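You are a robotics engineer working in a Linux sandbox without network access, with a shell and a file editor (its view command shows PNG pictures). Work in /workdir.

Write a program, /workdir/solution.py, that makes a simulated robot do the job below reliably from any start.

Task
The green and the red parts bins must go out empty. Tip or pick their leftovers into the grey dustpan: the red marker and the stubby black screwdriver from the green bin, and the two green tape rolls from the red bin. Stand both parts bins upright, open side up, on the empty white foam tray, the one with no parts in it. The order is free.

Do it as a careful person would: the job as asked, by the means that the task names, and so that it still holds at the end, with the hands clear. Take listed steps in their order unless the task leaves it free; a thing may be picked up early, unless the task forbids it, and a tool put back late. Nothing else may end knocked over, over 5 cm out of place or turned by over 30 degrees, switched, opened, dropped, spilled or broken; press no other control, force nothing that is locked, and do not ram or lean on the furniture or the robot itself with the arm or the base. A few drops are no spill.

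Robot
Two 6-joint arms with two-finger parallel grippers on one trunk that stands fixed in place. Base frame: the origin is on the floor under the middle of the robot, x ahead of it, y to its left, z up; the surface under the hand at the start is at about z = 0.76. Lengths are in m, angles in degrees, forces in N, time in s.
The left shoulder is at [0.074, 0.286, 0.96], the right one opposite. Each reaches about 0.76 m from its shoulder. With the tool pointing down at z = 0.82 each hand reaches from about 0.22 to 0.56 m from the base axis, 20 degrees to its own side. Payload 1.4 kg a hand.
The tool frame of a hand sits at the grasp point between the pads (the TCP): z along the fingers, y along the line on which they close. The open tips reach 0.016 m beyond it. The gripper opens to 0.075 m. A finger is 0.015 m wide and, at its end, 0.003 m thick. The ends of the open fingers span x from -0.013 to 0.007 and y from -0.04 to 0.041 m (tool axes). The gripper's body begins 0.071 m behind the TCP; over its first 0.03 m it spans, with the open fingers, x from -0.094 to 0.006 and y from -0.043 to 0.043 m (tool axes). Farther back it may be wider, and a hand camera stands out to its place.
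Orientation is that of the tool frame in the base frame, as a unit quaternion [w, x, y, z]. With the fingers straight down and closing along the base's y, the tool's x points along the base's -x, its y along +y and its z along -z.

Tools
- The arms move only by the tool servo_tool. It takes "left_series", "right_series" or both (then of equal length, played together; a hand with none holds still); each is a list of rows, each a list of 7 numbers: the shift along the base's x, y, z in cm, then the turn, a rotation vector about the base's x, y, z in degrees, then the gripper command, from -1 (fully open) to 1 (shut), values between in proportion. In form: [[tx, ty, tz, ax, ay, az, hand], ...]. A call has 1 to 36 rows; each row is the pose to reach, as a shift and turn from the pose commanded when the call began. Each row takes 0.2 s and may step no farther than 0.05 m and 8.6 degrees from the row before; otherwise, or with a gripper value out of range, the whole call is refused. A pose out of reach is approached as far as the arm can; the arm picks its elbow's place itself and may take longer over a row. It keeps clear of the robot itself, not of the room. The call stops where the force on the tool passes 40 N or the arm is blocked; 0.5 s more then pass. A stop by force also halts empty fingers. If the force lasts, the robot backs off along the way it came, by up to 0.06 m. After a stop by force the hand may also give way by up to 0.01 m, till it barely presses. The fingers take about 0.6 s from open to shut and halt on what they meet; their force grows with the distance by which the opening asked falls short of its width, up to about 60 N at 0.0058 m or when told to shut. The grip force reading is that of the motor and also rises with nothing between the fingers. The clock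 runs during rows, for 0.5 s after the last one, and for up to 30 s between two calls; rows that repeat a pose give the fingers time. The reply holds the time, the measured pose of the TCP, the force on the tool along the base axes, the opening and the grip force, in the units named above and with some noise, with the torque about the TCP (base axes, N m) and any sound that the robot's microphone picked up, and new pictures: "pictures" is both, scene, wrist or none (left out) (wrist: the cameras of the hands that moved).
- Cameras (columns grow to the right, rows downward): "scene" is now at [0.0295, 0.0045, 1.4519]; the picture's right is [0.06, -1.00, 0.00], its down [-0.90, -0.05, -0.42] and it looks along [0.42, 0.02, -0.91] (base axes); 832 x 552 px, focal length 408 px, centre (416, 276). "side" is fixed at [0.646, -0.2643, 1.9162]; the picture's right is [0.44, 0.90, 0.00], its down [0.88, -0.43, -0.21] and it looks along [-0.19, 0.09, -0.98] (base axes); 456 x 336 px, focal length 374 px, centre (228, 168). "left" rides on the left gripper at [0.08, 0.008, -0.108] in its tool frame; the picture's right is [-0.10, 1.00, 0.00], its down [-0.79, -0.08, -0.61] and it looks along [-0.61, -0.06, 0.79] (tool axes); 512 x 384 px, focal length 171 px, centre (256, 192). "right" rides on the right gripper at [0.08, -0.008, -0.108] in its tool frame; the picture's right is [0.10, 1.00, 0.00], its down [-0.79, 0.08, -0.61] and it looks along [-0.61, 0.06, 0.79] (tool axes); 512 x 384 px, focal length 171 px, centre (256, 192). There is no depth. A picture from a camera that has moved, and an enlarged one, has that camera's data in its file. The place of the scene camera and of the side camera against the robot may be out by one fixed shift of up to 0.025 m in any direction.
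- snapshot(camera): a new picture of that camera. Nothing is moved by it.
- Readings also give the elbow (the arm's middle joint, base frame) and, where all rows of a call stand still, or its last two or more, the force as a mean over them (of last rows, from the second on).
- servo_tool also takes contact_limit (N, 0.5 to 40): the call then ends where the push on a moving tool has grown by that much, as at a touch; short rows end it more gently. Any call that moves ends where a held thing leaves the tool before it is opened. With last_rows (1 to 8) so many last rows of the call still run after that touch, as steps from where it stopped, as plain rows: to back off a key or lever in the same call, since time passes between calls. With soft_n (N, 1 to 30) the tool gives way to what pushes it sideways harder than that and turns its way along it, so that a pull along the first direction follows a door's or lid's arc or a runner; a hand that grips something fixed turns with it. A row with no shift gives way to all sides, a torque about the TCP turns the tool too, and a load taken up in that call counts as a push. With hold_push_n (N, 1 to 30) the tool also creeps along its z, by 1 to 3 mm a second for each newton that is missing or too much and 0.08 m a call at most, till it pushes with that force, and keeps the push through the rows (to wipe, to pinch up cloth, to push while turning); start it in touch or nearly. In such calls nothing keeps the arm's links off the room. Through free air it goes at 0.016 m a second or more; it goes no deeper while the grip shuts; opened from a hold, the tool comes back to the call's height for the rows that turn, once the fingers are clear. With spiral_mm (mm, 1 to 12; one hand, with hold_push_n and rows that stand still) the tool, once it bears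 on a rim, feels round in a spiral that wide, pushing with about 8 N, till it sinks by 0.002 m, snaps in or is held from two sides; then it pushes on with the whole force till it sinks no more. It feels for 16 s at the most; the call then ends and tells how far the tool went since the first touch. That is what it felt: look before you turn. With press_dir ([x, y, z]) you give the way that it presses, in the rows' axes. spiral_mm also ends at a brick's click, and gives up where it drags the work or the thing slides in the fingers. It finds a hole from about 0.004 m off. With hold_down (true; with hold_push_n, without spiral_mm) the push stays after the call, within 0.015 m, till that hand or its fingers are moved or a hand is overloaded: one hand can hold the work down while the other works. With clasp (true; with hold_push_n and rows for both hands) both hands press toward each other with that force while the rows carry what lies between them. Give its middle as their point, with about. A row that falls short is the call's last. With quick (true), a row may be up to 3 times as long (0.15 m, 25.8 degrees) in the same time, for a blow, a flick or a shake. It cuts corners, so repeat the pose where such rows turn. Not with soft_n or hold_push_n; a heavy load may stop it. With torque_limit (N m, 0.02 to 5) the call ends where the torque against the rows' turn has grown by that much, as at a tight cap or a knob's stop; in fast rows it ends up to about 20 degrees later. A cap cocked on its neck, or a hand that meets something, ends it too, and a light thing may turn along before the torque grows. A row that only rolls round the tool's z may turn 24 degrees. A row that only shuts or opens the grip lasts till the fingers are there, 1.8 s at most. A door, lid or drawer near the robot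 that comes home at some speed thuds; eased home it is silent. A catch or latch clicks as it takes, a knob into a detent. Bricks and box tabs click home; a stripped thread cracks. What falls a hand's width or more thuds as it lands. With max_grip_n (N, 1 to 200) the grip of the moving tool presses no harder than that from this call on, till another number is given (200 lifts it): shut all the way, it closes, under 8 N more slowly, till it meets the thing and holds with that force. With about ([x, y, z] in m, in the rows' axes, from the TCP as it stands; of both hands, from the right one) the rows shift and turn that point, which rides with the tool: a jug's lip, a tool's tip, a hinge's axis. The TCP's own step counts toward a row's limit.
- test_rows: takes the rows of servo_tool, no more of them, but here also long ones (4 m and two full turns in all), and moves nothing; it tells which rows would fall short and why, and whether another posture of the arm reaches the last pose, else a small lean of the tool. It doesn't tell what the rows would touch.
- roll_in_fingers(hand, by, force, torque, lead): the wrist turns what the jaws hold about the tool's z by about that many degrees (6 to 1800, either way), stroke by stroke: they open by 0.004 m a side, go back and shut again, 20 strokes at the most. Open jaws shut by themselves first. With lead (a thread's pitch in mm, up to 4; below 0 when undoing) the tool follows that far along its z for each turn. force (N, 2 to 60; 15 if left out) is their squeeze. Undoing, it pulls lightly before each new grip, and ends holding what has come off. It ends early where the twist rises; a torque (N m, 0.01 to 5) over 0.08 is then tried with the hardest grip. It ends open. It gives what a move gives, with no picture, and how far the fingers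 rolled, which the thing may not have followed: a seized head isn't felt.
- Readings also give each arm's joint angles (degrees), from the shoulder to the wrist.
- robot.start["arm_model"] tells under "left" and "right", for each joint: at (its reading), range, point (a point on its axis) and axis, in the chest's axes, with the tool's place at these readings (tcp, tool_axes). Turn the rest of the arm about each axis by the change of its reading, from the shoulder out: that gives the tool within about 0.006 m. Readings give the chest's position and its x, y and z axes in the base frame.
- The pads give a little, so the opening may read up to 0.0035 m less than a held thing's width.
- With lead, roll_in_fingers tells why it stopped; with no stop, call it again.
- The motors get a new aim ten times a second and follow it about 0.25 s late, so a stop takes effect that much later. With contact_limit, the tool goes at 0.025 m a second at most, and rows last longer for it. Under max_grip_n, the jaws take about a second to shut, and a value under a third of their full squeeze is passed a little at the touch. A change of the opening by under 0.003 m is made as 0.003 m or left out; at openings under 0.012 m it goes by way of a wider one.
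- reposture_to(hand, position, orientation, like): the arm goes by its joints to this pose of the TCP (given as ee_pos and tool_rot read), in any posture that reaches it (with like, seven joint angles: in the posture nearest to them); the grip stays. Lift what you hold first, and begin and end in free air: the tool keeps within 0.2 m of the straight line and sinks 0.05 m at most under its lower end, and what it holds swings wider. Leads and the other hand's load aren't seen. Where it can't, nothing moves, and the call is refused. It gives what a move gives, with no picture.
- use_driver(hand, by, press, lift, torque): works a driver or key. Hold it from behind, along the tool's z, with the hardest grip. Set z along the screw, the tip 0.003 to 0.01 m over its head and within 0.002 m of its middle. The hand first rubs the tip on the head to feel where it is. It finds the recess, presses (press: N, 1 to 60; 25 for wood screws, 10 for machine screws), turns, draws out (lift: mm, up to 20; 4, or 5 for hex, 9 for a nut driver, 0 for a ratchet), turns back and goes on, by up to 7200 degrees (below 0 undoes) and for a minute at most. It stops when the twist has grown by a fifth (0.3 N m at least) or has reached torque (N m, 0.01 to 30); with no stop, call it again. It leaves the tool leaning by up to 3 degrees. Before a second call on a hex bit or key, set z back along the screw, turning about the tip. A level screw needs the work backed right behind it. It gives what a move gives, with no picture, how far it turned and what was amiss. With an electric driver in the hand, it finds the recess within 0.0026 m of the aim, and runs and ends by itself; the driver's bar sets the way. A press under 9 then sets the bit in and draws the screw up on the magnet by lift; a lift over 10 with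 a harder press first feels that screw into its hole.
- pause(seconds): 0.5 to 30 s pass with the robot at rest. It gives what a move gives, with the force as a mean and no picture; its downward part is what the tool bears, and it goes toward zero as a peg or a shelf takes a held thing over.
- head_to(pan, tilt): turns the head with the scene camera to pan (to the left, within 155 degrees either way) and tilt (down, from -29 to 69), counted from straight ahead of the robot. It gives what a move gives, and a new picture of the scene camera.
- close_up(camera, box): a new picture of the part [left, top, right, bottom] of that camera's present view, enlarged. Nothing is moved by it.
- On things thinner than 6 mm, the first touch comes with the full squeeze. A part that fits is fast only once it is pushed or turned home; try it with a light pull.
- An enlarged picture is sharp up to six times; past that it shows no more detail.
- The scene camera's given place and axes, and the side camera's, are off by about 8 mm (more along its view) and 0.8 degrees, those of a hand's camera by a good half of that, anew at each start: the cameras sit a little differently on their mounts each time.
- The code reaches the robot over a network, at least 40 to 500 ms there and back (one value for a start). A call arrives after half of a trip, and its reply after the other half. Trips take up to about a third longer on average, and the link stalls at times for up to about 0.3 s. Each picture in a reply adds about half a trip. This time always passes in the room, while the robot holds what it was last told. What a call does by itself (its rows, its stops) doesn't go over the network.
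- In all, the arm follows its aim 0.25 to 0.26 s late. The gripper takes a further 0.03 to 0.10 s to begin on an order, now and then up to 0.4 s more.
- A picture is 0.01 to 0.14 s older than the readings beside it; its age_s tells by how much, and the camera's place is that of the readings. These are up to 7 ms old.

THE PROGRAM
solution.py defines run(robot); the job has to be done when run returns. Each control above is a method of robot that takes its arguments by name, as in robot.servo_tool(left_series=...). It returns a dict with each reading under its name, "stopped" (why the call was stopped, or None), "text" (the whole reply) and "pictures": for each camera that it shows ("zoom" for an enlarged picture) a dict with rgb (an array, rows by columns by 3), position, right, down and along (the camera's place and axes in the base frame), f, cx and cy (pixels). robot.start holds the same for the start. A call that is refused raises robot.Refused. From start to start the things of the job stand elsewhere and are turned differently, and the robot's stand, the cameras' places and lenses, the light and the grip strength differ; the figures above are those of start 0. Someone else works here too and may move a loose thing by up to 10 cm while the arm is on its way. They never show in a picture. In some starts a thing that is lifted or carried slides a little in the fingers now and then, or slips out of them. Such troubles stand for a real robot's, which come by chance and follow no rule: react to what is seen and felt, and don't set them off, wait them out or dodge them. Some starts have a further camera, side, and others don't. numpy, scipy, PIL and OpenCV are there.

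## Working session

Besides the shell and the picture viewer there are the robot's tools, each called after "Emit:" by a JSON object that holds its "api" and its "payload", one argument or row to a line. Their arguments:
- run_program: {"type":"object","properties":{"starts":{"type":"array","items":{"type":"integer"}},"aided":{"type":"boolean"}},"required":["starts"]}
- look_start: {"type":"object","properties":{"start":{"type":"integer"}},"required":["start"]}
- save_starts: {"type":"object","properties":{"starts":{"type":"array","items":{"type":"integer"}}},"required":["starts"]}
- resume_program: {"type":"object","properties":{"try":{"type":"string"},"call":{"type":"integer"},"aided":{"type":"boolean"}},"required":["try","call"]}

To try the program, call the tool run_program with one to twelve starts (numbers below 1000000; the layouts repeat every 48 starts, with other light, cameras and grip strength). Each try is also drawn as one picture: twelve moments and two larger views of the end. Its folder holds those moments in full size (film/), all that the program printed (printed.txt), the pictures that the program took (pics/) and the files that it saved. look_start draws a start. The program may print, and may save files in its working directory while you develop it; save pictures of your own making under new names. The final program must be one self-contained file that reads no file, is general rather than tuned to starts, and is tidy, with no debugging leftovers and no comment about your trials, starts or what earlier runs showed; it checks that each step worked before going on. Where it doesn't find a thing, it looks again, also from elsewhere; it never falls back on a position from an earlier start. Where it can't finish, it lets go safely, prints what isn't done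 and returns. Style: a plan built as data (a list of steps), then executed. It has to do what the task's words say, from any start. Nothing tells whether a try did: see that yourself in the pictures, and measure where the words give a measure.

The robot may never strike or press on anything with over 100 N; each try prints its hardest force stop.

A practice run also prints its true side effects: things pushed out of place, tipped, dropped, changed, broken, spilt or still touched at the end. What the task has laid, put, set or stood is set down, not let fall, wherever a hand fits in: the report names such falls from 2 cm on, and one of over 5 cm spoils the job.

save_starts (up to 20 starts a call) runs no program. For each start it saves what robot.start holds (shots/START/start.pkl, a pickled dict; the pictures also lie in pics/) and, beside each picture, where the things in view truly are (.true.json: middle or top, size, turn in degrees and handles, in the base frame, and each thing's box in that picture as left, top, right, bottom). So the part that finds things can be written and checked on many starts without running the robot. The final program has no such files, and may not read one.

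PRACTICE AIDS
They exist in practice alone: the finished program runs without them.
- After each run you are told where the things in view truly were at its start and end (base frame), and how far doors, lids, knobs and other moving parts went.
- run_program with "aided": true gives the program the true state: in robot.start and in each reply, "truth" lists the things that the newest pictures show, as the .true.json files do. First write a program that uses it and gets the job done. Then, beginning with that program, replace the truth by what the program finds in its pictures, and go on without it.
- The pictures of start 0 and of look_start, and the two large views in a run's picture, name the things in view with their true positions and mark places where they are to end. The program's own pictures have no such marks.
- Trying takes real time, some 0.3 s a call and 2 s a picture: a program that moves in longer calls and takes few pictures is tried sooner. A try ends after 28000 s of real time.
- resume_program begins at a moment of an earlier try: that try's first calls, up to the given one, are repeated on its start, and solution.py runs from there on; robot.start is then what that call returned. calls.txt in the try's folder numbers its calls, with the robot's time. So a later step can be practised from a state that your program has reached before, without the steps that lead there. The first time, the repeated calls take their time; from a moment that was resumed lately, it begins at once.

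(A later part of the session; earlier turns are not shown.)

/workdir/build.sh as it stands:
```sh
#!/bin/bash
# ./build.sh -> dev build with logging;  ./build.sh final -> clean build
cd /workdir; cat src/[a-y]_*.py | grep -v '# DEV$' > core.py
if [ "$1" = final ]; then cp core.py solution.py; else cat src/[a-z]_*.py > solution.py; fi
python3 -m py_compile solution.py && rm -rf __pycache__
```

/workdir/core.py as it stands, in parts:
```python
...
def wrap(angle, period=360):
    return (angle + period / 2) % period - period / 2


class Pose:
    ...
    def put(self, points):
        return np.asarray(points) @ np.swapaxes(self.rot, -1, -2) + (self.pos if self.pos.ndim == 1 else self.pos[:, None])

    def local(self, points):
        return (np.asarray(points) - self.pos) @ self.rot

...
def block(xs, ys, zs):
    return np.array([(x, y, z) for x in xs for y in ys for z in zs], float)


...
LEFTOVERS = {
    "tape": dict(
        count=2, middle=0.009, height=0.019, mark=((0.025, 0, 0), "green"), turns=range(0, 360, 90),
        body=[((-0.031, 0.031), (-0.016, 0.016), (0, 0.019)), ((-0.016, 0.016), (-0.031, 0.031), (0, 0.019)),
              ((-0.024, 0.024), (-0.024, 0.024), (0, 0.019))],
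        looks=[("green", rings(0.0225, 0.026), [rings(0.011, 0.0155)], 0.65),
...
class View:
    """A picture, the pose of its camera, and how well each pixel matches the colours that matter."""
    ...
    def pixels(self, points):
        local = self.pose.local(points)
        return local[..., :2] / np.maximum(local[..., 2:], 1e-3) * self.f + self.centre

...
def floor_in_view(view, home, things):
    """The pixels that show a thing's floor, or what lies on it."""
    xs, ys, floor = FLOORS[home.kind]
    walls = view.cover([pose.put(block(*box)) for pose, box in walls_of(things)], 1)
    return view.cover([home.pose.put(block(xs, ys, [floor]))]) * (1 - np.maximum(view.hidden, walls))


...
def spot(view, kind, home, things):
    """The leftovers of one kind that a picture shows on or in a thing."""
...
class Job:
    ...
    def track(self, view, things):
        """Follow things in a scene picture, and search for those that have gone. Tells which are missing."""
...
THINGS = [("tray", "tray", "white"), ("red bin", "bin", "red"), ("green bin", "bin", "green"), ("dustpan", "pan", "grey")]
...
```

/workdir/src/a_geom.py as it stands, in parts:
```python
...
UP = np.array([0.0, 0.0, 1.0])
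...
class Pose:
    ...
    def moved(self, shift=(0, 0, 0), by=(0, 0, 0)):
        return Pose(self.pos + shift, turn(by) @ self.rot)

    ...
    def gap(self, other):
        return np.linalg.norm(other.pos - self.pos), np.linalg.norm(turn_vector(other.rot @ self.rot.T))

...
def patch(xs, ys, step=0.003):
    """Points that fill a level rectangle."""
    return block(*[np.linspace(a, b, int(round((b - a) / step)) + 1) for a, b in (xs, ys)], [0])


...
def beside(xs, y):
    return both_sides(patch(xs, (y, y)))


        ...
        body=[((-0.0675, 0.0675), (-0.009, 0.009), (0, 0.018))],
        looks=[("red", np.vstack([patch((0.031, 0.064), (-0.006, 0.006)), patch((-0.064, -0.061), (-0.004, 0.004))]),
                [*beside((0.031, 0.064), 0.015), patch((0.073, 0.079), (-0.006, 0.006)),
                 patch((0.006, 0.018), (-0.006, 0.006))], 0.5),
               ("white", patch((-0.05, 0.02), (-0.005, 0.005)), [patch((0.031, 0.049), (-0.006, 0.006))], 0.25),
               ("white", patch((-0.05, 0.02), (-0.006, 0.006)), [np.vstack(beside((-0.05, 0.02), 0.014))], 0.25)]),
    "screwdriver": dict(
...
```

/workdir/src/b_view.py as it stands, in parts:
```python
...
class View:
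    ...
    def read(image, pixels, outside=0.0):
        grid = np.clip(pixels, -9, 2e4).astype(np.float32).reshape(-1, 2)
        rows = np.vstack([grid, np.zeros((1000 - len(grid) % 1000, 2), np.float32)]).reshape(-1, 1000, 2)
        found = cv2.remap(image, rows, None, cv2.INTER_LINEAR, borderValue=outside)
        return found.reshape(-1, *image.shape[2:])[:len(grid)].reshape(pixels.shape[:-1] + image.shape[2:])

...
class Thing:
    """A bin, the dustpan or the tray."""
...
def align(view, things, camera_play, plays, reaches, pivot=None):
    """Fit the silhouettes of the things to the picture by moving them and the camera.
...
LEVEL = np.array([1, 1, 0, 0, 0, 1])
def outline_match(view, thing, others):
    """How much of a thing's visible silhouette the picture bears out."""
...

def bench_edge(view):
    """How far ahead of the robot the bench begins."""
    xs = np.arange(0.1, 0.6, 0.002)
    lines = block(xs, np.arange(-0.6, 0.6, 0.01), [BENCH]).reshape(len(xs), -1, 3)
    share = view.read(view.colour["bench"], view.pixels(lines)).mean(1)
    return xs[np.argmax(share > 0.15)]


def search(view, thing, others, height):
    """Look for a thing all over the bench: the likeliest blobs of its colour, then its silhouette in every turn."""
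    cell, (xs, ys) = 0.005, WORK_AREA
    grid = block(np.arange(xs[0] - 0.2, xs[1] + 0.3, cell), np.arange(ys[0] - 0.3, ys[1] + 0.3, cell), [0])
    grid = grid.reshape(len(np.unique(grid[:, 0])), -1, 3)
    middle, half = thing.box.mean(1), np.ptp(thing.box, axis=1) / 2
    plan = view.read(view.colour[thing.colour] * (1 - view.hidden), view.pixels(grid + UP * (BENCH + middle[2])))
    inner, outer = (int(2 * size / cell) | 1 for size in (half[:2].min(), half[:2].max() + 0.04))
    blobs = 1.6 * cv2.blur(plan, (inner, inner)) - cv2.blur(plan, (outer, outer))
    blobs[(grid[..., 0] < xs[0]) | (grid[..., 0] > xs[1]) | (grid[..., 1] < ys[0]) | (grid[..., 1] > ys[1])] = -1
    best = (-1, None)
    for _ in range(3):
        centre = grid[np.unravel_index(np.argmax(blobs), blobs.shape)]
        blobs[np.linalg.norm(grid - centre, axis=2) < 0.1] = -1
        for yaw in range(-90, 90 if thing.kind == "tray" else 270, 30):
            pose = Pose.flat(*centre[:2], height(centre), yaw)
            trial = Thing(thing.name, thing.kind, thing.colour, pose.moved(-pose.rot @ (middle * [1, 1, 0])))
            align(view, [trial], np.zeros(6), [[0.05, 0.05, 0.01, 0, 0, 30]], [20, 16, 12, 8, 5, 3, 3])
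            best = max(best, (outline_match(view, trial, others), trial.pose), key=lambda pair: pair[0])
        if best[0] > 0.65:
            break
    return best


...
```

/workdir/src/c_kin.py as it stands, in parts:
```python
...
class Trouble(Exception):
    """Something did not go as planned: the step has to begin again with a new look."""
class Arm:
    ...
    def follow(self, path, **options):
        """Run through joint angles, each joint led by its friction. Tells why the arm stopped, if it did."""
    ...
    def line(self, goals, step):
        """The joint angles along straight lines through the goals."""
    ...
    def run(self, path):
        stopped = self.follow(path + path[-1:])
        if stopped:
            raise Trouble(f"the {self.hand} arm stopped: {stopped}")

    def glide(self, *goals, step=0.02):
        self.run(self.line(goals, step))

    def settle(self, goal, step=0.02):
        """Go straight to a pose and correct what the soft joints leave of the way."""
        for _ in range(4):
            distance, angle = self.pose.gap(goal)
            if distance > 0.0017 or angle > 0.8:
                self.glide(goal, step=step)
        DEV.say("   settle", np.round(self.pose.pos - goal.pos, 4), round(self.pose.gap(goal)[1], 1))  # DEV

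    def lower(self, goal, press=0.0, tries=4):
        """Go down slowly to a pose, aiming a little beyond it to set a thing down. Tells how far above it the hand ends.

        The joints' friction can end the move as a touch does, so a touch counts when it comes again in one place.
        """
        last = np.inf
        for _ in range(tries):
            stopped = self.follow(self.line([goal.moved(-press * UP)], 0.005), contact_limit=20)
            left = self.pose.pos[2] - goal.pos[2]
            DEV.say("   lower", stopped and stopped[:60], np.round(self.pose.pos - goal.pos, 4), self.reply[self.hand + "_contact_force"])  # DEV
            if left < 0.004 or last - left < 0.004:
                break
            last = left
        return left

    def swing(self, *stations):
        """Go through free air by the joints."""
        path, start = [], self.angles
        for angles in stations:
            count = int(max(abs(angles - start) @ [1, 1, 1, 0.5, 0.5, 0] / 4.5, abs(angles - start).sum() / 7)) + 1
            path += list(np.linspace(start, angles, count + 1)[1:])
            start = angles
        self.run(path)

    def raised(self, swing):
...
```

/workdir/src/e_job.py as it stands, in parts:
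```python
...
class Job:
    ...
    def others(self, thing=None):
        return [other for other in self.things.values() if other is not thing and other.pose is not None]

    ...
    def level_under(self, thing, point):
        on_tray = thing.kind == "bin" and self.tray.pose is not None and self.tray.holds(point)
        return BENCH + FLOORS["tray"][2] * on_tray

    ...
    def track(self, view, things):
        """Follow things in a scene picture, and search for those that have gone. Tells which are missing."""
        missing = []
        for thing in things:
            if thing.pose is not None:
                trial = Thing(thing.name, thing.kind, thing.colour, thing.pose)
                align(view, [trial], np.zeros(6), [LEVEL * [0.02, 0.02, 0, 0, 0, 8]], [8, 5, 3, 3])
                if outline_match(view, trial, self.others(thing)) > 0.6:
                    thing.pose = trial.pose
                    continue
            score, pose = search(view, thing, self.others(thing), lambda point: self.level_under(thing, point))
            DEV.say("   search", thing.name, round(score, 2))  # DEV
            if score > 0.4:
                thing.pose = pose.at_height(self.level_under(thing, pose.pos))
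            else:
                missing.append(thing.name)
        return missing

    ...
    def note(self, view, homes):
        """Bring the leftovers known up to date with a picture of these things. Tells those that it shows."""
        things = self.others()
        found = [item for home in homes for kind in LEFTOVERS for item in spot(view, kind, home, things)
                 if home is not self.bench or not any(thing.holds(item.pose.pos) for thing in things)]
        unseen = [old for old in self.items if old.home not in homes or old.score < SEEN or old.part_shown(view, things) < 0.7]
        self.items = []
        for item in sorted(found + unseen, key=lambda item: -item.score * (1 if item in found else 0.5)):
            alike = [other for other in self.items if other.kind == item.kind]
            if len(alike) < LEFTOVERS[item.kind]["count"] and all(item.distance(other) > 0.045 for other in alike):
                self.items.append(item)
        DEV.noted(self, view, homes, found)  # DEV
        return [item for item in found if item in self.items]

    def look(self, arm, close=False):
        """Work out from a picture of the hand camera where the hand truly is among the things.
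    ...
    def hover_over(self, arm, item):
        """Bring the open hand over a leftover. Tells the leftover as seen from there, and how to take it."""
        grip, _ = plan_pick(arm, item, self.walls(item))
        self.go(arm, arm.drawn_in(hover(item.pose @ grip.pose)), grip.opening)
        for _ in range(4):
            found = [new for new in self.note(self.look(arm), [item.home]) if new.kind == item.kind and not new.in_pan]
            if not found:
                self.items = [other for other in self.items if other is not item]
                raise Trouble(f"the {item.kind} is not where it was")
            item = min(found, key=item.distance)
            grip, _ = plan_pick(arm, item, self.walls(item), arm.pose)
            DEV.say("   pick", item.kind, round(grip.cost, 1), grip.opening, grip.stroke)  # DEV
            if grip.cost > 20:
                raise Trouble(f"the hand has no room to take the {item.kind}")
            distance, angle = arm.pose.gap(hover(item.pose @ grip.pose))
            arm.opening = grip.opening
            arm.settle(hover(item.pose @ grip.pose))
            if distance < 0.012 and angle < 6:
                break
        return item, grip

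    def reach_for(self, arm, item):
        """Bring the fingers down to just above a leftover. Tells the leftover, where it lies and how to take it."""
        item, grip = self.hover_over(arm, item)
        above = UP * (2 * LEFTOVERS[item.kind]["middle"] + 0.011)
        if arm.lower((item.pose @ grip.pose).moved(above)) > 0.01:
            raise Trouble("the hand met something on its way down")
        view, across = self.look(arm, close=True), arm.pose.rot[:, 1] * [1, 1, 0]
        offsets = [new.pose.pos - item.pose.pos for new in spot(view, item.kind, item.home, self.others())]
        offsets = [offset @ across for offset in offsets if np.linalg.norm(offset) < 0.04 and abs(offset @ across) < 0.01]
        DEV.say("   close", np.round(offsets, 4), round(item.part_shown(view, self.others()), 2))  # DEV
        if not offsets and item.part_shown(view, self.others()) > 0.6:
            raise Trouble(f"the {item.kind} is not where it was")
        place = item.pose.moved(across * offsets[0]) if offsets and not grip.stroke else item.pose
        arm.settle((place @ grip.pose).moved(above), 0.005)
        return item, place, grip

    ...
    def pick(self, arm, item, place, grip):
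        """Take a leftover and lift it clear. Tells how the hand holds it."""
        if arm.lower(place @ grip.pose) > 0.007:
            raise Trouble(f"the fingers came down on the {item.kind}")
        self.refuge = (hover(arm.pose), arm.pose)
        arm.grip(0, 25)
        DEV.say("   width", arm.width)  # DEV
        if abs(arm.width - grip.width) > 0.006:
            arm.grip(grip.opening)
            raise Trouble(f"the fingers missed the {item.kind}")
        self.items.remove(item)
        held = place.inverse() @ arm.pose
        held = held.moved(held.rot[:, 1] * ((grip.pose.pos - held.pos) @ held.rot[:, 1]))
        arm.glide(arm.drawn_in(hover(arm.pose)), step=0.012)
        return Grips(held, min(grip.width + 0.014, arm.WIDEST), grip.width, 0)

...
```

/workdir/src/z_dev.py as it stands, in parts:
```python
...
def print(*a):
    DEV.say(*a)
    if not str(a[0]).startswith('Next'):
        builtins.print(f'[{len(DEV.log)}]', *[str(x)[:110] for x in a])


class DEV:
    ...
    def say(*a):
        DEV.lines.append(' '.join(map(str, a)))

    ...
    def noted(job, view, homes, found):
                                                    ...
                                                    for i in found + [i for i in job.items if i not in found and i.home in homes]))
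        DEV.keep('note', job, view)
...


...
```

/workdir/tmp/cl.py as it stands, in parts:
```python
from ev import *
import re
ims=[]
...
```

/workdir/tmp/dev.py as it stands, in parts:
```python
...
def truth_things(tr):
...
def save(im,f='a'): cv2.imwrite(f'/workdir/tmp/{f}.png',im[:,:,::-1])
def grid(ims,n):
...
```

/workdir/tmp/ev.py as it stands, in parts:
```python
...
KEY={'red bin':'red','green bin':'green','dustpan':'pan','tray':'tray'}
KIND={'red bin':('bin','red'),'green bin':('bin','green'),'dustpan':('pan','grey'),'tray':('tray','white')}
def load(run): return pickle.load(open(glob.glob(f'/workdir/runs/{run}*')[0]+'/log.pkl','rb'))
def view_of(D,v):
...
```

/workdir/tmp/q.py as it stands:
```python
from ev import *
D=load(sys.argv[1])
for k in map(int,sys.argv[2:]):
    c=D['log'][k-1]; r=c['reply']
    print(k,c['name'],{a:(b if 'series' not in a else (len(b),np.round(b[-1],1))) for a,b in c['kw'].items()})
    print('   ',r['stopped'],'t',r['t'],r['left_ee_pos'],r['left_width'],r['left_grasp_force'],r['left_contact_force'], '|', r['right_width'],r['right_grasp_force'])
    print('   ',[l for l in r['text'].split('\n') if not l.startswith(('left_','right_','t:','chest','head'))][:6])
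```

```bash
cd /workdir/tmp; sed -n 25,50p ../runs/011_start4/dev.txt | cut -c1-200; python3 q.py 011_start4 45 46 47 48 49 50; python3 cl.py 010_start5:4 010_start5:6 010_start5:9 010_start6:197 010_start5:218 010_start1:77
```

```text
   settle [-0.      0.0003  0.    ] 0.1
   lower None [-0.0006  0.0003 -0.0026] [2.4, -1.7, 2.1]
  [31] look red 0.99/76 d [-1.4  0.7  1.3] [ 0.  -0.8  0.1]
   close [-0.0006] 0.74
   settle [-0.0001  0.0006 -0.0005] 0.4
   lower None [ 0.0011 -0.0001  0.0021] [-1.0, -0.2, 1.3]
   width 0.0612
   drop tape 1.2 [0.02  0.05  0.003] 0.0
  [37] look red 0.15/55 gre 1.00/6 dus 0.89/195 d [2.6 4.6 1.6] [ 2.7 -0.3  0.4]
  [38] look red 1.00/59 gre 1.00/9 dus 0.90/192 d [1.6 7.5 2.3] [ 2.9 -1.   0.3]
  [40] look red 1.00/52 gre 1.00/2 dus 0.88/244 d [0.5 1.2 0.1] [0.3 0.1 0.1]
   settle [0.0013 0.0002 0.    ] 0.4
   lower None [0.0117 0.003  0.0157] [-4.3, -0.6, 9.8]
   lower None [0.016  0.0019 0.0117] [-3.9, 0.5, 15.1]
   lower None [0.0185 0.0018 0.005 ] [-1.7, 0.0, 16.3]
   lower None [0.0179 0.0011 0.0043] [-0.7, 0.5, 20.2]
  [48] !! [] stopped in row 1 (left hand): the force on the tool passed its limit at 40 N (the readings are from after the stop); the commanded pose is now the measured one
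  [51] survey tra 0.98/101 red 1.00/85 gre 1.00/84 dus 0.90/96 | tra 0.521,-0.427,0 red 0.456,0.099,6 gre 0.469,-0.126,-180 dus 0.439,0.302,0 edge 0.332
  [52]   dus/ta 0.034,0.049,0 s0.95 | red/ta -0.050,0.002,0 s0.90 | gre/ma -0.021,0.000,179 s0.97 | gre/sc 0.061,0.008,95 s0.74 |
Next: the second tape roll into the dustpan
  [54] look tra 1.00/18 red 1.00/108 gre 0.92/76 dus 0.75/118 d [ 0.4 -6.5 -8.9] [-2.1  1.3  0. ]
  [54]   red/ta -0.051,0.001,0 s0.96 |
   pick tape 1.0 0.075 0
   settle [-0.0003  0.0014  0.0009] 0.3
  [57] look tra 0.93/14 red 0.98/111 gre 0.68/75 dus 0.74/140 d [-1.3  0.9  0.1] [-0.3 -0.2 -0.2]
  [57]   red/ta -0.050,0.000,0 s0.96 |
45 servo_tool {'left_series': (5, array([-1.3, -0.5, -1.9, -1.5,  3.2,  0.2,  1. ])), 'contact_limit': 20}
    None t 99.0 [0.466, 0.3641, 0.7841] 0.0602 23.7 [-3.9, 0.5, 15.1] | 0.075 0.1
    ["left joints allow a turn about the tool's z of: [110.0, -130.0]"]
46 servo_tool {'left_series': (5, array([-1.7, -0.1, -1.5,  0.2,  3.5, -0. ,  1. ])), 'contact_limit': 20}
    None t 100.7 [0.4685, 0.364, 0.7774] 0.0599 21.9 [-1.7, 0.0, 16.3] | 0.075 0.0
    ["left joints allow a turn about the tool's z of: [110.0, -130.0]"]
47 servo_tool {'left_series': (5, array([-1.9, -0.2, -0.8, -0.2,  4. ,  0.2,  1. ])), 'contact_limit': 20}
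    None t 102.4 [0.4679, 0.3633, 0.7767] 0.0599 21.6 [-0.7, 0.5, 20.2] | 0.075 0.1
    ["left joints allow a turn about the tool's z of: [110.0, -130.0]"]
48 servo_tool {'left_series': (3, array([ 0.,  0.,  0.,  0.,  0.,  0., -1.])), 'max_grip_n': 200}
    stopped in row 1 (left hand): the force on the tool passed its limit at 40 N (the readings are from after the stop); the commanded pose is now the measured one t 103.4 [0.4694, 0.3657, 0.7722] 0.0749 0.1 [-0.2, 0.6, -0.1] | 0.075 0.0
    ["left joints allow a turn about the tool's z of: [100.0, -130.0]", 'stops so far: 1, the hardest at 40 N', 'stopped in row 1 (left hand): the force on the tool passed its limit at 40 N (the readings are from after the stop); the commanded pose is now the measured one']
49 servo_tool {'left_series': (11, array([ 0.7,  0.1, 15.1,  0.3, -1.8,  0. , -1. ]))}
    None t 106.2 [0.4718, 0.3657, 0.9134] 0.0749 0.1 [-0.5, -0.3, -1.8] | 0.075 0.0
    ["left joints allow a turn about the tool's z of: [100.0, -130.0]", 'stops so far: 1, the hardest at 40 N']
50 servo_tool {'left_series': (17, array([-15.7,  11.6,   9.7,  -4.9,  11.1,  39.6,  -1. ]))}
    None t 110.4 [0.3138, 0.4813, 1.0194] 0.0749 0.2 [-3.5, -2.8, -1.8] | 0.075 0.1
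    ["left joints allow a turn about the tool's z of: [120.0, -120.0]", 'stops so far: 1, the hardest at 40 N']Traceback (most recent call last):
  File "/workdir/tmp/cl.py", line 9, in <module>
    v=[v for v in D['views'] if v['call']==call][0]; V,T,x=view_of(D,v); im=draw(V,list(T.values()))
      ~~~~~~~~~~~~~~~~~~~~~~~~~~~~~~~~~~~~~~~~~~^^^
IndexError: list index out of range
```

View /workdir/tmp/a.png

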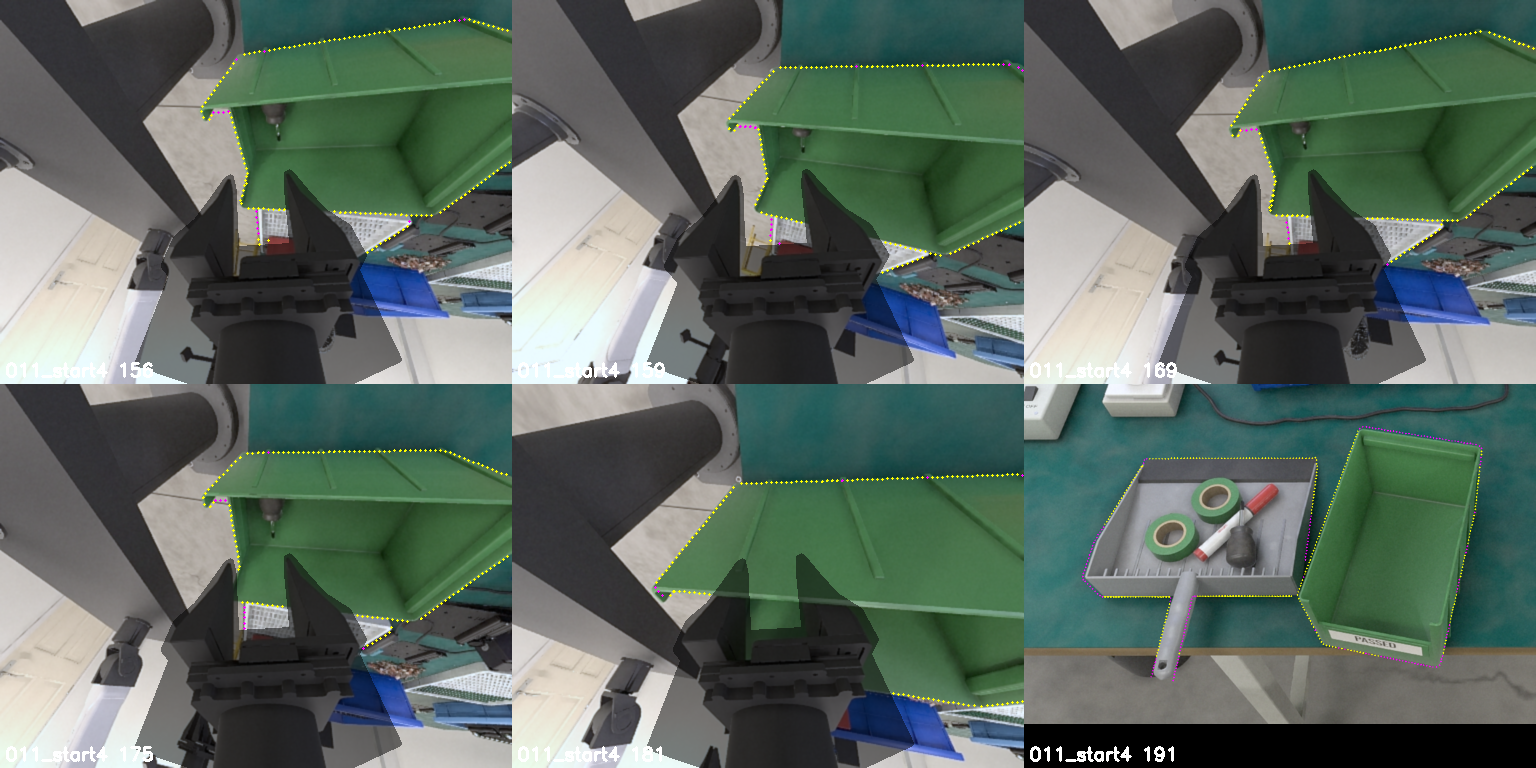

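```bash
cd /workdir/tmp; sed -i "s#def load(run): return pickle.load(open(glob.glob(f'/workdir/runs/{run}\*')\[0\]+'/log.pkl','rb'))#def load(run): return pickle.load(open(sorted(glob.glob(f'/workdir/runs/{run}*'))[0]+'/log.pkl','rb'))#" ev.py; python3 cl.py 010_start5:4 010_start5:6 010_start5:9 010_start6:197 010_start5:218 010_start1:77; head -12 ../runs/010_start5/dev.txt | cut -c1-220; python3 - <<'E'
import pickle
D=pickle.load(open('/workdir/runs/010_start5/log.pkl','rb'))
for k in (3,4,6,9):
    print(k,[(t['name'][:8],t['centre'],t.get('yaw')) for t in D['log'][k-1]['reply'].get('truth',[]) if 'tape' in t['name'] or 'red' in t['name']])
import glob
S=set()
for f in glob.glob('/workdir/runs/01[01]*/log.pkl'):
    D=pickle.load(open(f,'rb'))
    for c in D['log']:
        if c['reply']['stopped']: S.add((c['reply']['stopped'][18:],'contact_limit' in c['kw']))
for s in S: print(s)
E
```

```text
   search tray 0.84
   search red bin 0.66
   search green bin 0.79
   search dustpan 0.79
  [3] survey tra 0.90/93 red 0.69/72 gre 0.89/85 dus 0.89/95 | tra 0.493,-0.477,-0 red 0.528,0.031,177 gre 0.424,-0.151,-9 dus 0.414,0.254,-0 edge 0.306
  [4]   red/ta -0.020,-0.000,0 s0.97 | red/ta 0.079,-0.002,0 s0.90 | gre/ma -0.010,-0.004,179 s0.84 | gre/sc 0.064,-0.002,97 s0.92 |
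Next: the first tape roll into the dustpan
   carry red bin 0.1 left [ 0.    -0.073  0.105] 0.03 [0.155 0.03  0.   ] 176.6143101721056
  [6] look tra 1.00/12 red 0.85/97 gre 0.87/31 dus 0.96/76 d [-15.9  -6.1  -0. ] [-0.1  0.6  0.9]
   settle [-0.0003 -0.0003 -0.001 ] 0.1
  [9] look red 0.80/123 gre 0.95/22 dus 0.97/74 d [-0.3  0.4  0.3] [-0.2 -0.2  0.4]
   settle [-0.0009 -0.0005 -0.0008] 0.7
3 [('insulati', [0.466, 0.043, 0.773], -94.0), ('insulati', [0.566, 0.036, 0.773], -94.0), ('red reje', [0.516, 0.04, 0.822], -94.0)]
4 [('insulati', [0.466, 0.043, 0.773], -94.0), ('insulati', [0.566, 0.036, 0.773], -94.0), ('red reje', [0.516, 0.04, 0.822], -94.0)]
6 [('insulati', [0.466, 0.043, 0.773], -94.0), ('insulati', [0.566, 0.036, 0.773], -94.0), ('red reje', [0.516, 0.04, 0.822], -94.0)]
9 [('insulati', [0.466, 0.043, 0.773], -94.0), ('insulati', [0.566, 0.036, 0.773], -94.0), ('red reje', [0.516, 0.04, 0.822], -94.0)]
('(left hand): the held thing left the tool; the commanded pose is now the measured one', False)
('left hand): the held thing left the tool; the commanded pose is now the measured one', False)
('left hand): the force on the tool passed its limit at 40 N (the readings are from after the stop); the commanded pose is now the measured one', False)
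```

View /workdir/tmp/a.png

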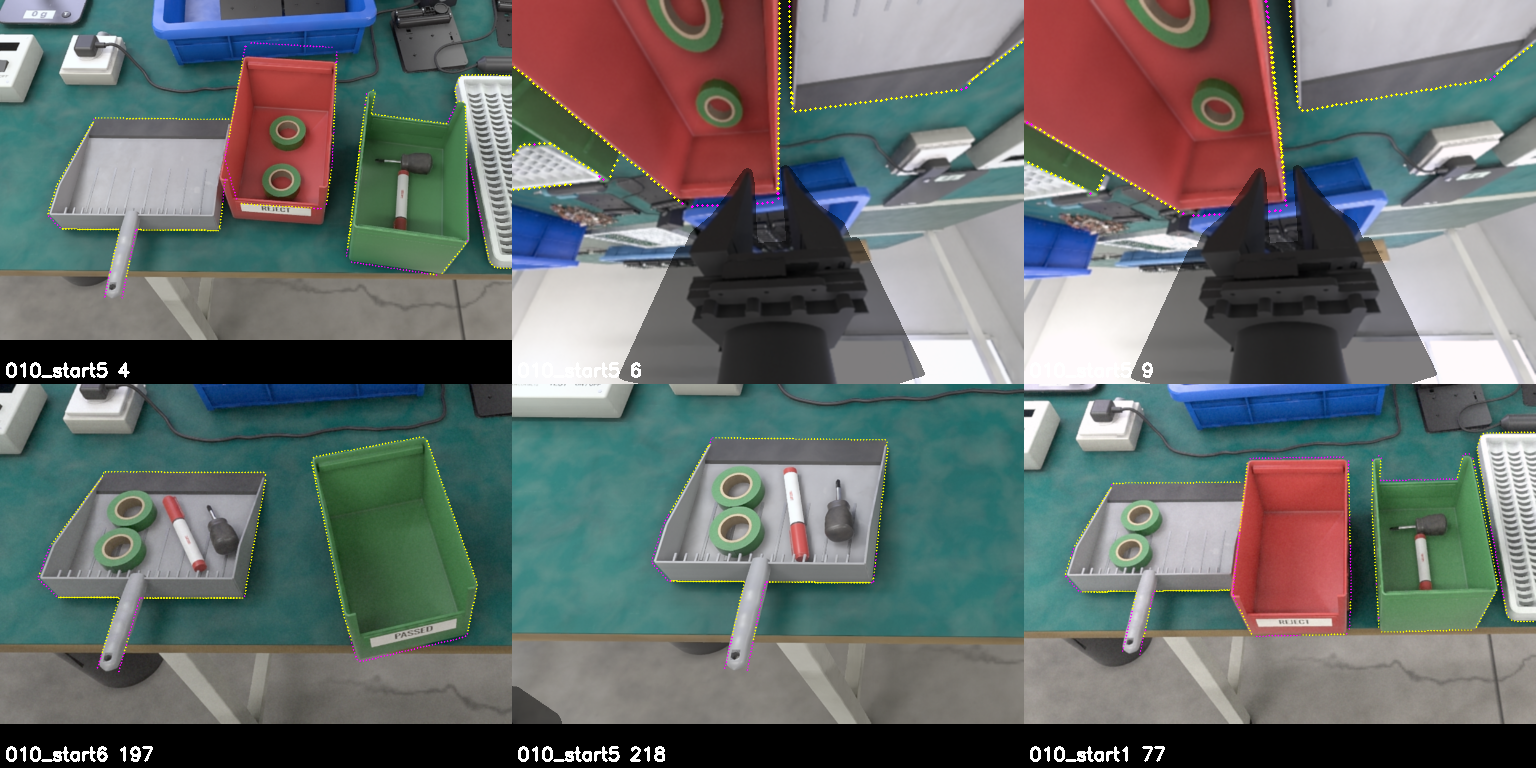

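```bash
cd /workdir; python3 - <<'E'
import re
def sub(f,a,b):
    s=open(f).read(); assert s.count(a)==1,(f,a,s.count(a)); open(f,'w').write(s.replace(a,b))
K='src/c_kin.py'; J='src/e_job.py'; B='src/b_view.py'; A='src/a_geom.py'
s=open(K).read()
a=s.index('    def glide('); b=s.index('    def swing(')
s=s[:a]+'''    def glide(self, *goals, step=0.02):
        """Go straight through some poses, and on to the last one if the soft joints stay well short of it."""
        self.run(self.line(goals, step))
        if self.pose.gap(goals[-1])[0] > 0.008:
            self.run(self.line(goals[-1:], step))

    def settle(self, goal, step=0.02):
        """Go straight to a pose and correct what the soft joints leave of the way."""
        for _ in range(4):
            distance, angle = self.pose.gap(goal)
            if distance > 0.0017 or angle > 0.8:
                self.run(self.line([goal], step))
        DEV.say("   settle", np.round(self.pose.pos - goal.pos, 4), round(self.pose.gap(goal)[1], 1))  # DEV

    def lower(self, goal, press=0.0, tries=4):
        """Go down slowly to a pose, aiming `press` beyond it. Tells how far above it the hand ends.

        Friction in the joints can look like a touch, so a touch counts when a second try gets no farther;
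        the push that has built up is then taken off again.
        """
        left, excess = np.inf, np.zeros(6)
        for _ in range(tries):
            path, last = self.line([goal.moved(-press * UP)], 0.005), left
            stopped = self.follow(path, contact_limit=20)
            left, excess = self.pose.pos[2] - goal.pos[2], (excess + path[-1] - self.angles) * (not stopped)
            DEV.say("   lower", stopped and stopped[:160], np.round(self.pose.pos - goal.pos, 4), self.reply[self.hand + "_contact_force"])  # DEV
            if left < 0.004:
                return left
            if last - left < (0.004 if stopped else last / 2):
                break
        self.follow(np.linspace(self.angles, self.angles - 0.7 * excess, 4))
        DEV.say("   eased", np.round(self.pose.pos - goal.pos, 4), self.reply[self.hand + "_contact_force"])  # DEV
        return left

'''+s[b:]
open(K,'w').write(s)

sub(J,'''        DEV.noted(self, view, homes, found)  # DEV
        return [item for item in found if item in self.items]
''','''        DEV.noted(self, view, homes, found)  # DEV
''')
sub(J,'''"""Bring the leftovers known up to date with a picture of these things. Tells those that it shows."""''','''"""Bring the leftovers known up to date with a picture of these things."""''')
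sub(J,'''            found = [new for new in self.note(self.look(arm), [item.home]) if new.kind == item.kind and not new.in_pan]
            if not found:
                self.items = [other for other in self.items if other is not item]
                raise Trouble(f"the {item.kind} is not where it was")
            item = min(found, key=item.distance)
''','''            self.note(self.look(arm), [item.home])
            alike = [new for new in self.items if new.kind == item.kind and new.home is item.home and not new.in_pan]
            if not alike:
                raise Trouble(f"the {item.kind} is not where it was")
            item = min(alike, key=item.distance)
''')
sub(J,'''        item, grip = self.hover_over(arm, item)
        above''','''        item, grip = self.hover_over(arm, item)
        self.items.remove(item)
        above''')
sub(J,'''        self.items.remove(item)
        held = place''','''        held = place''')

sub(A,'''        looks=[("red", np.vstack([patch((0.031, 0.064), (-0.006, 0.006)), patch((-0.064, -0.061), (-0.004, 0.004))]),
                [*beside((0.031, 0.064), 0.015), patch((0.073, 0.079), (-0.006, 0.006)),
                 patch((0.006, 0.018), (-0.006, 0.006))], 0.5),
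               ("white", patch((-0.05, 0.02), (-0.005, 0.005)), [patch((0.031, 0.049), (-0.006, 0.006))], 0.25),
               ("white", patch((-0.05, 0.02), (-0.006, 0.006)), [np.vstack(beside((-0.05, 0.02), 0.014))], 0.25)]),''',
'''        looks=[("red", patch((0.031, 0.064), (-0.006, 0.006)),
                [*beside((0.031, 0.064), 0.015), patch((0.073, 0.079), (-0.006, 0.006)),
                 patch((0.006, 0.018), (-0.006, 0.006))], 0.4),
               ("red", patch((-0.065, -0.059), (-0.004, 0.004)), [patch((-0.05, -0.044), (-0.004, 0.004))], 0.2),
               ("white", patch((-0.05, 0.02), (-0.005, 0.005)), [patch((0.031, 0.049), (-0.006, 0.006))], 0.2),
               ("white", patch((-0.05, 0.02), (-0.006, 0.006)), [np.vstack(beside((-0.05, 0.02), 0.014))], 0.2)]),''')

sub(B,'''def bench_edge(view):''','''def refit(view, thing, pose, others):
    """Fit a thing's silhouette near a pose, from starts along its length. Tells the best match and its pose."""
    fits = []
    for along in (0, -0.025, 0.025):
        trial = Thing(thing.name, thing.kind, thing.colour, pose.moved(along * pose.rot[:, 0]))
        align(view, [trial], np.zeros(6), [LEVEL * [0.02, 0.02, 0, 0, 0, 8]], [8, 5, 3, 3])
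        fits.append((outline_match(view, trial, others) - 2 * abs(along), trial.pose))
    return max(fits, key=lambda fit: fit[0])


def bench_edge(view):''')
sub(B,'''        if best[0] > 0.65:
            break
    return best
''','''        if best[0] > 0.65:
            break
    return best[1]
''')
sub(J,'''            if thing.pose is not None:
                trial = Thing(thing.name, thing.kind, thing.colour, thing.pose)
                align(view, [trial], np.zeros(6), [LEVEL * [0.02, 0.02, 0, 0, 0, 8]], [8, 5, 3, 3])
                if outline_match(view, trial, self.others(thing)) > 0.6:
                    thing.pose = trial.pose
                    continue
            score, pose = search(view, thing, self.others(thing), lambda point: self.level_under(thing, point))
            DEV.say("   search", thing.name, round(score, 2))  # DEV
            if score > 0.4:
''','''            others = self.others(thing)
            score, pose = (0, None) if thing.pose is None else refit(view, thing, thing.pose, others)
            if score < 0.6:
                pose = search(view, thing, others, lambda point: self.level_under(thing, point))
                score, pose = refit(view, thing, pose, others)
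                DEV.say("   search", thing.name, round(score, 2))  # DEV
            if score > 0.4:
''')
E
./build.sh; cat tmp/dev.py | head -60; ls shots | head -50 | tr '\n' ' '; ls tmp
```

```text
import sys,pickle,json,glob; sys.path.insert(0,'/workdir')
from core import *
np.set_printoptions(linewidth=200,suppress=True,precision=3)
def truth_things(tr):
    out={}
    for t in tr:
        if 'centre' not in t: continue
        c=t['centre']
        if t['name']=='red reject bin': out['red']=Thing('red','bin','red',Pose.flat(c[0],c[1],c[2]-.0625,t['yaw']-90))
        if t['name']=='green parts bin': out['green']=Thing('green','bin','green',Pose.flat(c[0],c[1],c[2]-.0625,t['yaw']-90))
        if t['name']=='dustpan': out['pan']=Thing('pan','pan','grey',Pose.flat(c[0],c[1],.76,t['yaw']))
        if t['name']=='side base tray' and c[0]<.7: out['tray']=Thing('tray','tray','white',Pose.flat(c[0],c[1],.76,t['yaw']+90))
    return out
def draw(view,things,s=1,rgb=None):
    im=(np.clip(view.rgb,0,1)**0.75*255).astype('uint8') if rgb is None else rgb.copy()
    im[view.hidden>.5]//=2
    im=cv2.resize(im,None,fx=s,fy=s,interpolation=cv2.INTER_CUBIC)
    for t in things:
        p,n=visible_outline(view,t,things)
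        if not len(p): continue
        m,c=view.edge_offsets(t.colour,p,n,3)
        for q,mm,cc in zip(view.pixels(p),m,c):
            cv2.circle(im,tuple(np.int32(((q+.5)*s-.5)*8)),8,(255,255,0) if cc and abs(mm)<2 else (255,0,255),-1,shift=3)
    return im
def save(im,f='a'): cv2.imwrite(f'/workdir/tmp/{f}.png',im[:,:,::-1])
def grid(ims,n):
    ims=list(ims)+[np.zeros_like(ims[0])]*(-len(ims)%n)
    return np.vstack([np.hstack(ims[k:k+n]) for k in range(0,len(ims),n)])
def P(p): return f'{p.pos} yaw {p.yaw:.1f} tilt {p.tilt:.1f}'
0 1 10 11 12 13 14 15 16 17 18 19 2 20 21 22 23 24 25 26 27 28 29 3 4 5 6 7 8 9 a.png
b.png
b1.py
cam0.pkl
cl.py
col.py
cov.py
dev.py
er.py
ev.py
fing.py
fitbin.py
fr.py
g1.py
g2.py
h1.py
handerr.pkl
kin.py
kin2.py
lib0.py
m_a.png
m_b.png
mont.py
p1.py
p2.py
q.py
rect.py
sp.py
t1.py
t2.py
t3.py
t4.py
t5.py
t6.py
t7.py
```

```bash
cd /workdir/tmp; cat > sv.py <<'E'
from ev import *
import time
class FakeJob(Job):
    def __init__(self):
        self.things = {name: Thing(name, kind, colour) for name, kind, colour in THINGS}
        self.pan, self.tray = self.things["dustpan"], self.things["tray"]
for run in sum([sorted(glob.glob(f'/workdir/runs/{r}*')) for r in sys.argv[1:]],[]):
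    D=pickle.load(open(run+'/log.pkl','rb'))
    v=[v for v in D['views'] if v['tag']=='survey'][0]
    V,T,x=view_of(D,v); pic=x['pictures']['scene']; V.pose=View(pic,v['gains']).pose
    J=FakeJob(); t=time.process_time(); miss=J.track(V,J.things.values())
    align(V, J.others(), [0.015]*3+[0.8]*3, [LEVEL * [0.05, 0.05, 0, 0, 0, 10]] * 4, [8, 5, 3, 3, 3])
    TT=truth_things(x['truth']+D['start']['truth']); s=''
    for n,th in J.things.items():
        if n=='dustpan': continue
        e=J.pan.pose.local(th.pose.pos)-TT['pan'].pose.local(TT[KEY[n]].pose.pos)
        s+=f' {n[:3]} {np.round(e[:2]*1000)} {wrap(th.pose.yaw-TT[KEY[n]].pose.yaw,180 if n=="tray" else 360):.0f}° m{th.match:.2f}'
    print(run[-11:],miss,s,f'{time.process_time()-t:.1f}s')
E
python3 sv.py 009 010 011; python3 er.py 010 011 | grep -v tape | grep -v 'bin screw'
```

```text
/009_start0 []  tra [2. 1.] 0° m1.00 red [ 3. -0.] 0° m0.87 gre [ 1. -0.] 1° m0.68 1.5s
/009_start1 []  tra [5. 8.] 1° m0.94 red [3. 4.] 1° m0.91 gre [5. 8.] 1° m0.88 1.1s
/009_start3 []  tra [ 4. -2.] 0° m0.98 red [ 3. -2.] 2° m0.99 gre [4. 1.] 0° m0.98 1.3s
/009_start5 []  tra [8. 1.] 0° m0.91 red [5. 2.] 0° m0.93 gre [5. 6.] -1° m0.91 1.2s
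/010_start0 []  tra [2. 0.] 0° m1.00 red [ 3. -0.] 0° m0.85 gre [ 1. -0.] 1° m0.68 1.6s
/010_start1 []  tra [0. 8.] 1° m0.94 red [1. 4.] 2° m0.88 gre [3. 8.] 1° m0.85 1.3s
010_start11 []  tra [ 2. -1.] -1° m0.97 red [ 3. -1.] -1° m0.92 gre [2. 0.] -1° m0.99 1.5s
/010_start5 []  tra [ 2. -0.] 0° m0.93 red [3. 2.] 0° m0.92 gre [2. 6.] -1° m0.89 1.1s
/010_start6 []  tra [3. 5.] -0° m0.95 red [2. 3.] 0° m1.00 gre [3. 6.] -1° m0.84 1.4s
/010_start8 []  tra [5. 4.] 1° m1.00 red [1. 2.] 2° m0.91 gre [4. 5.] 1° m1.00 1.4s
011_start10 []  tra [6. 4.] 0° m0.97 red [4. 2.] 0° m0.96 gre [4. 3.] 1° m0.87 1.7s
/011_start2 []  tra [4. 2.] 0° m0.98 red [ 3. -2.] 1° m0.87 gre [2. 0.] 0° m0.79 1.3s
/011_start3 []  tra [ 3. -2.] 0° m0.98 red [ 3. -2.] 2° m0.98 gre [3. 1.] 0° m0.96 1.2s
/011_start4 []  tra [6. 4.] -0° m0.98 red [4. 2.] 0° m0.88 gre [3. 6.] 0° m0.98 1.4s
/011_start7 []  tra [2. 3.] 0° m0.96 red [3. 2.] 1° m0.92 gre [1. 7.] 1° m0.95 1.7s
/011_start9 []  tra [ 5. -1.] 0° m0.97 red [ 4. -1.] 1° m0.85 gre [4. 2.] -0° m1.00 1.0s
hand dus mark true 1 1 score [0.61 0.61] along [10.8 10.8] across [1.7 1.7] yaw [5. 5.]
hand dus mark true 2 4 score [0.65 0.68] along [3.9 4.6] across [4.5 9.7] yaw [2. 4.]
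hand dus mark true 3 12 score [0.55 0.61] along [4.9 9.6] across [ 3.3 15.5] yaw [ 2. 12.]
hand dus scre true 2 2 score [0.46 0.49] along [ 8.8 10.4] across [6.  8.5] yaw [4. 5.]
hand dus scre true 3 13 score [0.46 0.5 ] along [ 5.  15.3] across [ 3.9 10.1] yaw [ 7. 27.]
hand gre mark true 1 3 score [0.7  0.84] along [11.  13.5] across [2.9 4.6] yaw [1. 2.]
hand gre mark true 2 5 score [0.74 0.89] along [ 8.1 11. ] across [1.6 2.8] yaw [1. 2.]
hand gre mark true 3 47 score [0.67 0.91] along [ 4.6 12.2] across [1.3 4.4] yaw [1. 2.]
hand gre scre true 1 11 score [0.51 0.56] along [ 6.8 12. ] across [ 1.  10.7] yaw [ 6. 20.]
hand gre scre true 2 24 score [0.48 0.62] along [ 6.1 11.1] across [1.6 8.5] yaw [ 4. 11.]
hand gre scre true 3 57 score [0.57 0.78] along [2.4 9.7] across [1.8 9.2] yaw [ 6. 23.]
zoom dus mark true 3 41 score [0.64 0.75] along [ 4.3 11. ] across [1.6 5. ] yaw [1. 1.]
zoom dus scre true 3 18 score [0.61 0.67] along [1.  4.8] across [2.8 5.6] yaw [ 2. 15.]
zoom gre mark true 1 11 score [0.73 0.82] along [9.7 9.8] across [2.3 4.8] yaw [1. 1.]
zoom gre mark true 2 1 score [0.88 0.88] along [4.6 4.6] across [0.5 0.5] yaw [1. 1.]
zoom gre mark true 3 52 score [0.9  0.98] along [0.8 6.6] across [0.6 1.5] yaw [0. 2.]
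zoom gre scre true 3 86 score [0.65 0.8 ] along [4.7 8.5] across [1.5 7.2] yaw [ 7. 14.]
010_start0 156 dustpan screwdriver 0.55 [ 0.041 -0.057] 74 1.0 [0.021]
010_start5 80 green bin marker 0.46 [ 0.014 -0.004] -1 1.0 [0.035]
010_start5 153 green bin marker 0.49 [ 0.018 -0.002] -2 0.66 [0.038]
010_start5 218 dustpan screwdriver 0.58 [ 0.009 -0.087] -160 1.0 [0.045]
010_start5 218 dustpan screwdriver miss [ 0.051 -0.072] [np.float32(0.58)]
010_start6 197 dustpan screwdriver 0.67 [ 0.021 -0.095] -154 1.0 [0.044]
010_start6 197 dustpan screwdriver miss [ 0.06  -0.075] [np.float32(0.67)]
010_start6 205 dustpan marker miss [ 0.052 -0.028] []
010_start6 226 dustpan screwdriver 0.56 [ 0.017 -0.081] 108 0.6 [0.043]
010_start6 226 dustpan screwdriver miss [ 0.06  -0.075] [np.float32(0.56)]
010_start8 182 dustpan screwdriver 0.56 [ 0.039 -0.061] 24 1.0 [0.02]
010_start8 182 dustpan screwdriver miss [ 0.034 -0.08 ] [np.float32(0.56)]
010_start8 185 dustpan screwdriver 0.58 [ 0.042 -0.06 ] 24 0.99 [0.022]
010_start8 185 dustpan screwdriver miss [ 0.034 -0.08 ] [np.float32(0.58)]
011_start3 191 dustpan screwdriver 0.58 [ 0.015 -0.092] 8 0.51 [0.029]
011_start3 191 dustpan screwdriver miss [ 0.041 -0.079] [np.float32(0.58)]
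011_start4 191 dustpan screwdriver 0.51 [ 0.015 -0.065] -35 0.66 [0.029]
011_start4 191 dustpan screwdriver miss [ 0.034 -0.043] [np.float32(0.51)]
```

```bash
cd /workdir/tmp; cat > bl.py <<'E'
from ev import *
ims=[]
for a in sys.argv[1:]:
    run,call=a.split(':'); D=load(run)
    v=[v for v in D['views'] if v['call']==int(call)][-1]; V,T,x=view_of(D,v)
    for hn in ('dustpan','green bin'):
        got=spot(V,'screwdriver',T[hn],list(T.values()))
        if not got: continue
        it=got[0]; g=block(np.arange(.07,-.07,-.0005),np.arange(.07,-.07,-.0005),[.0165]).reshape(280,280,3)
        px=V.pixels(it.pose.put(g))
        rgb=(np.clip(V.read(V.rgb,px),0,1)**.75*255).astype('uint8'); bk=(V.read(V.colour['black']*floor_in_view(V,T[hn],list(T.values())),px)*255).astype('uint8'); bk=np.dstack([bk]*3)
        for name,ins,outs,w in LEFTOVERS['screwdriver']['looks'][:2]:
            for P_,col in [(ins,(0,255,0))]+[(o,(255,0,0)) for o in outs]:
                for p in P_: cv2.circle(bk,(int(140-p[1]/.0005),int(140-p[0]/.0005)),1,col,-1)
        cv2.putText(rgb,f'{a} {it.score:.2f}',(2,270),0,.45,(255,255,0),1)
        ims.append(np.vstack([rgb,bk]))
save(grid(ims,5))
E
python3 bl.py 010_start5:218 010_start6:197 010_start8:182 011_start3:159 011_start4:191 011_start4:163 011_start4:151 011_start7:24 010_start5:4 010_start0:156
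```

```text
(no output)
```

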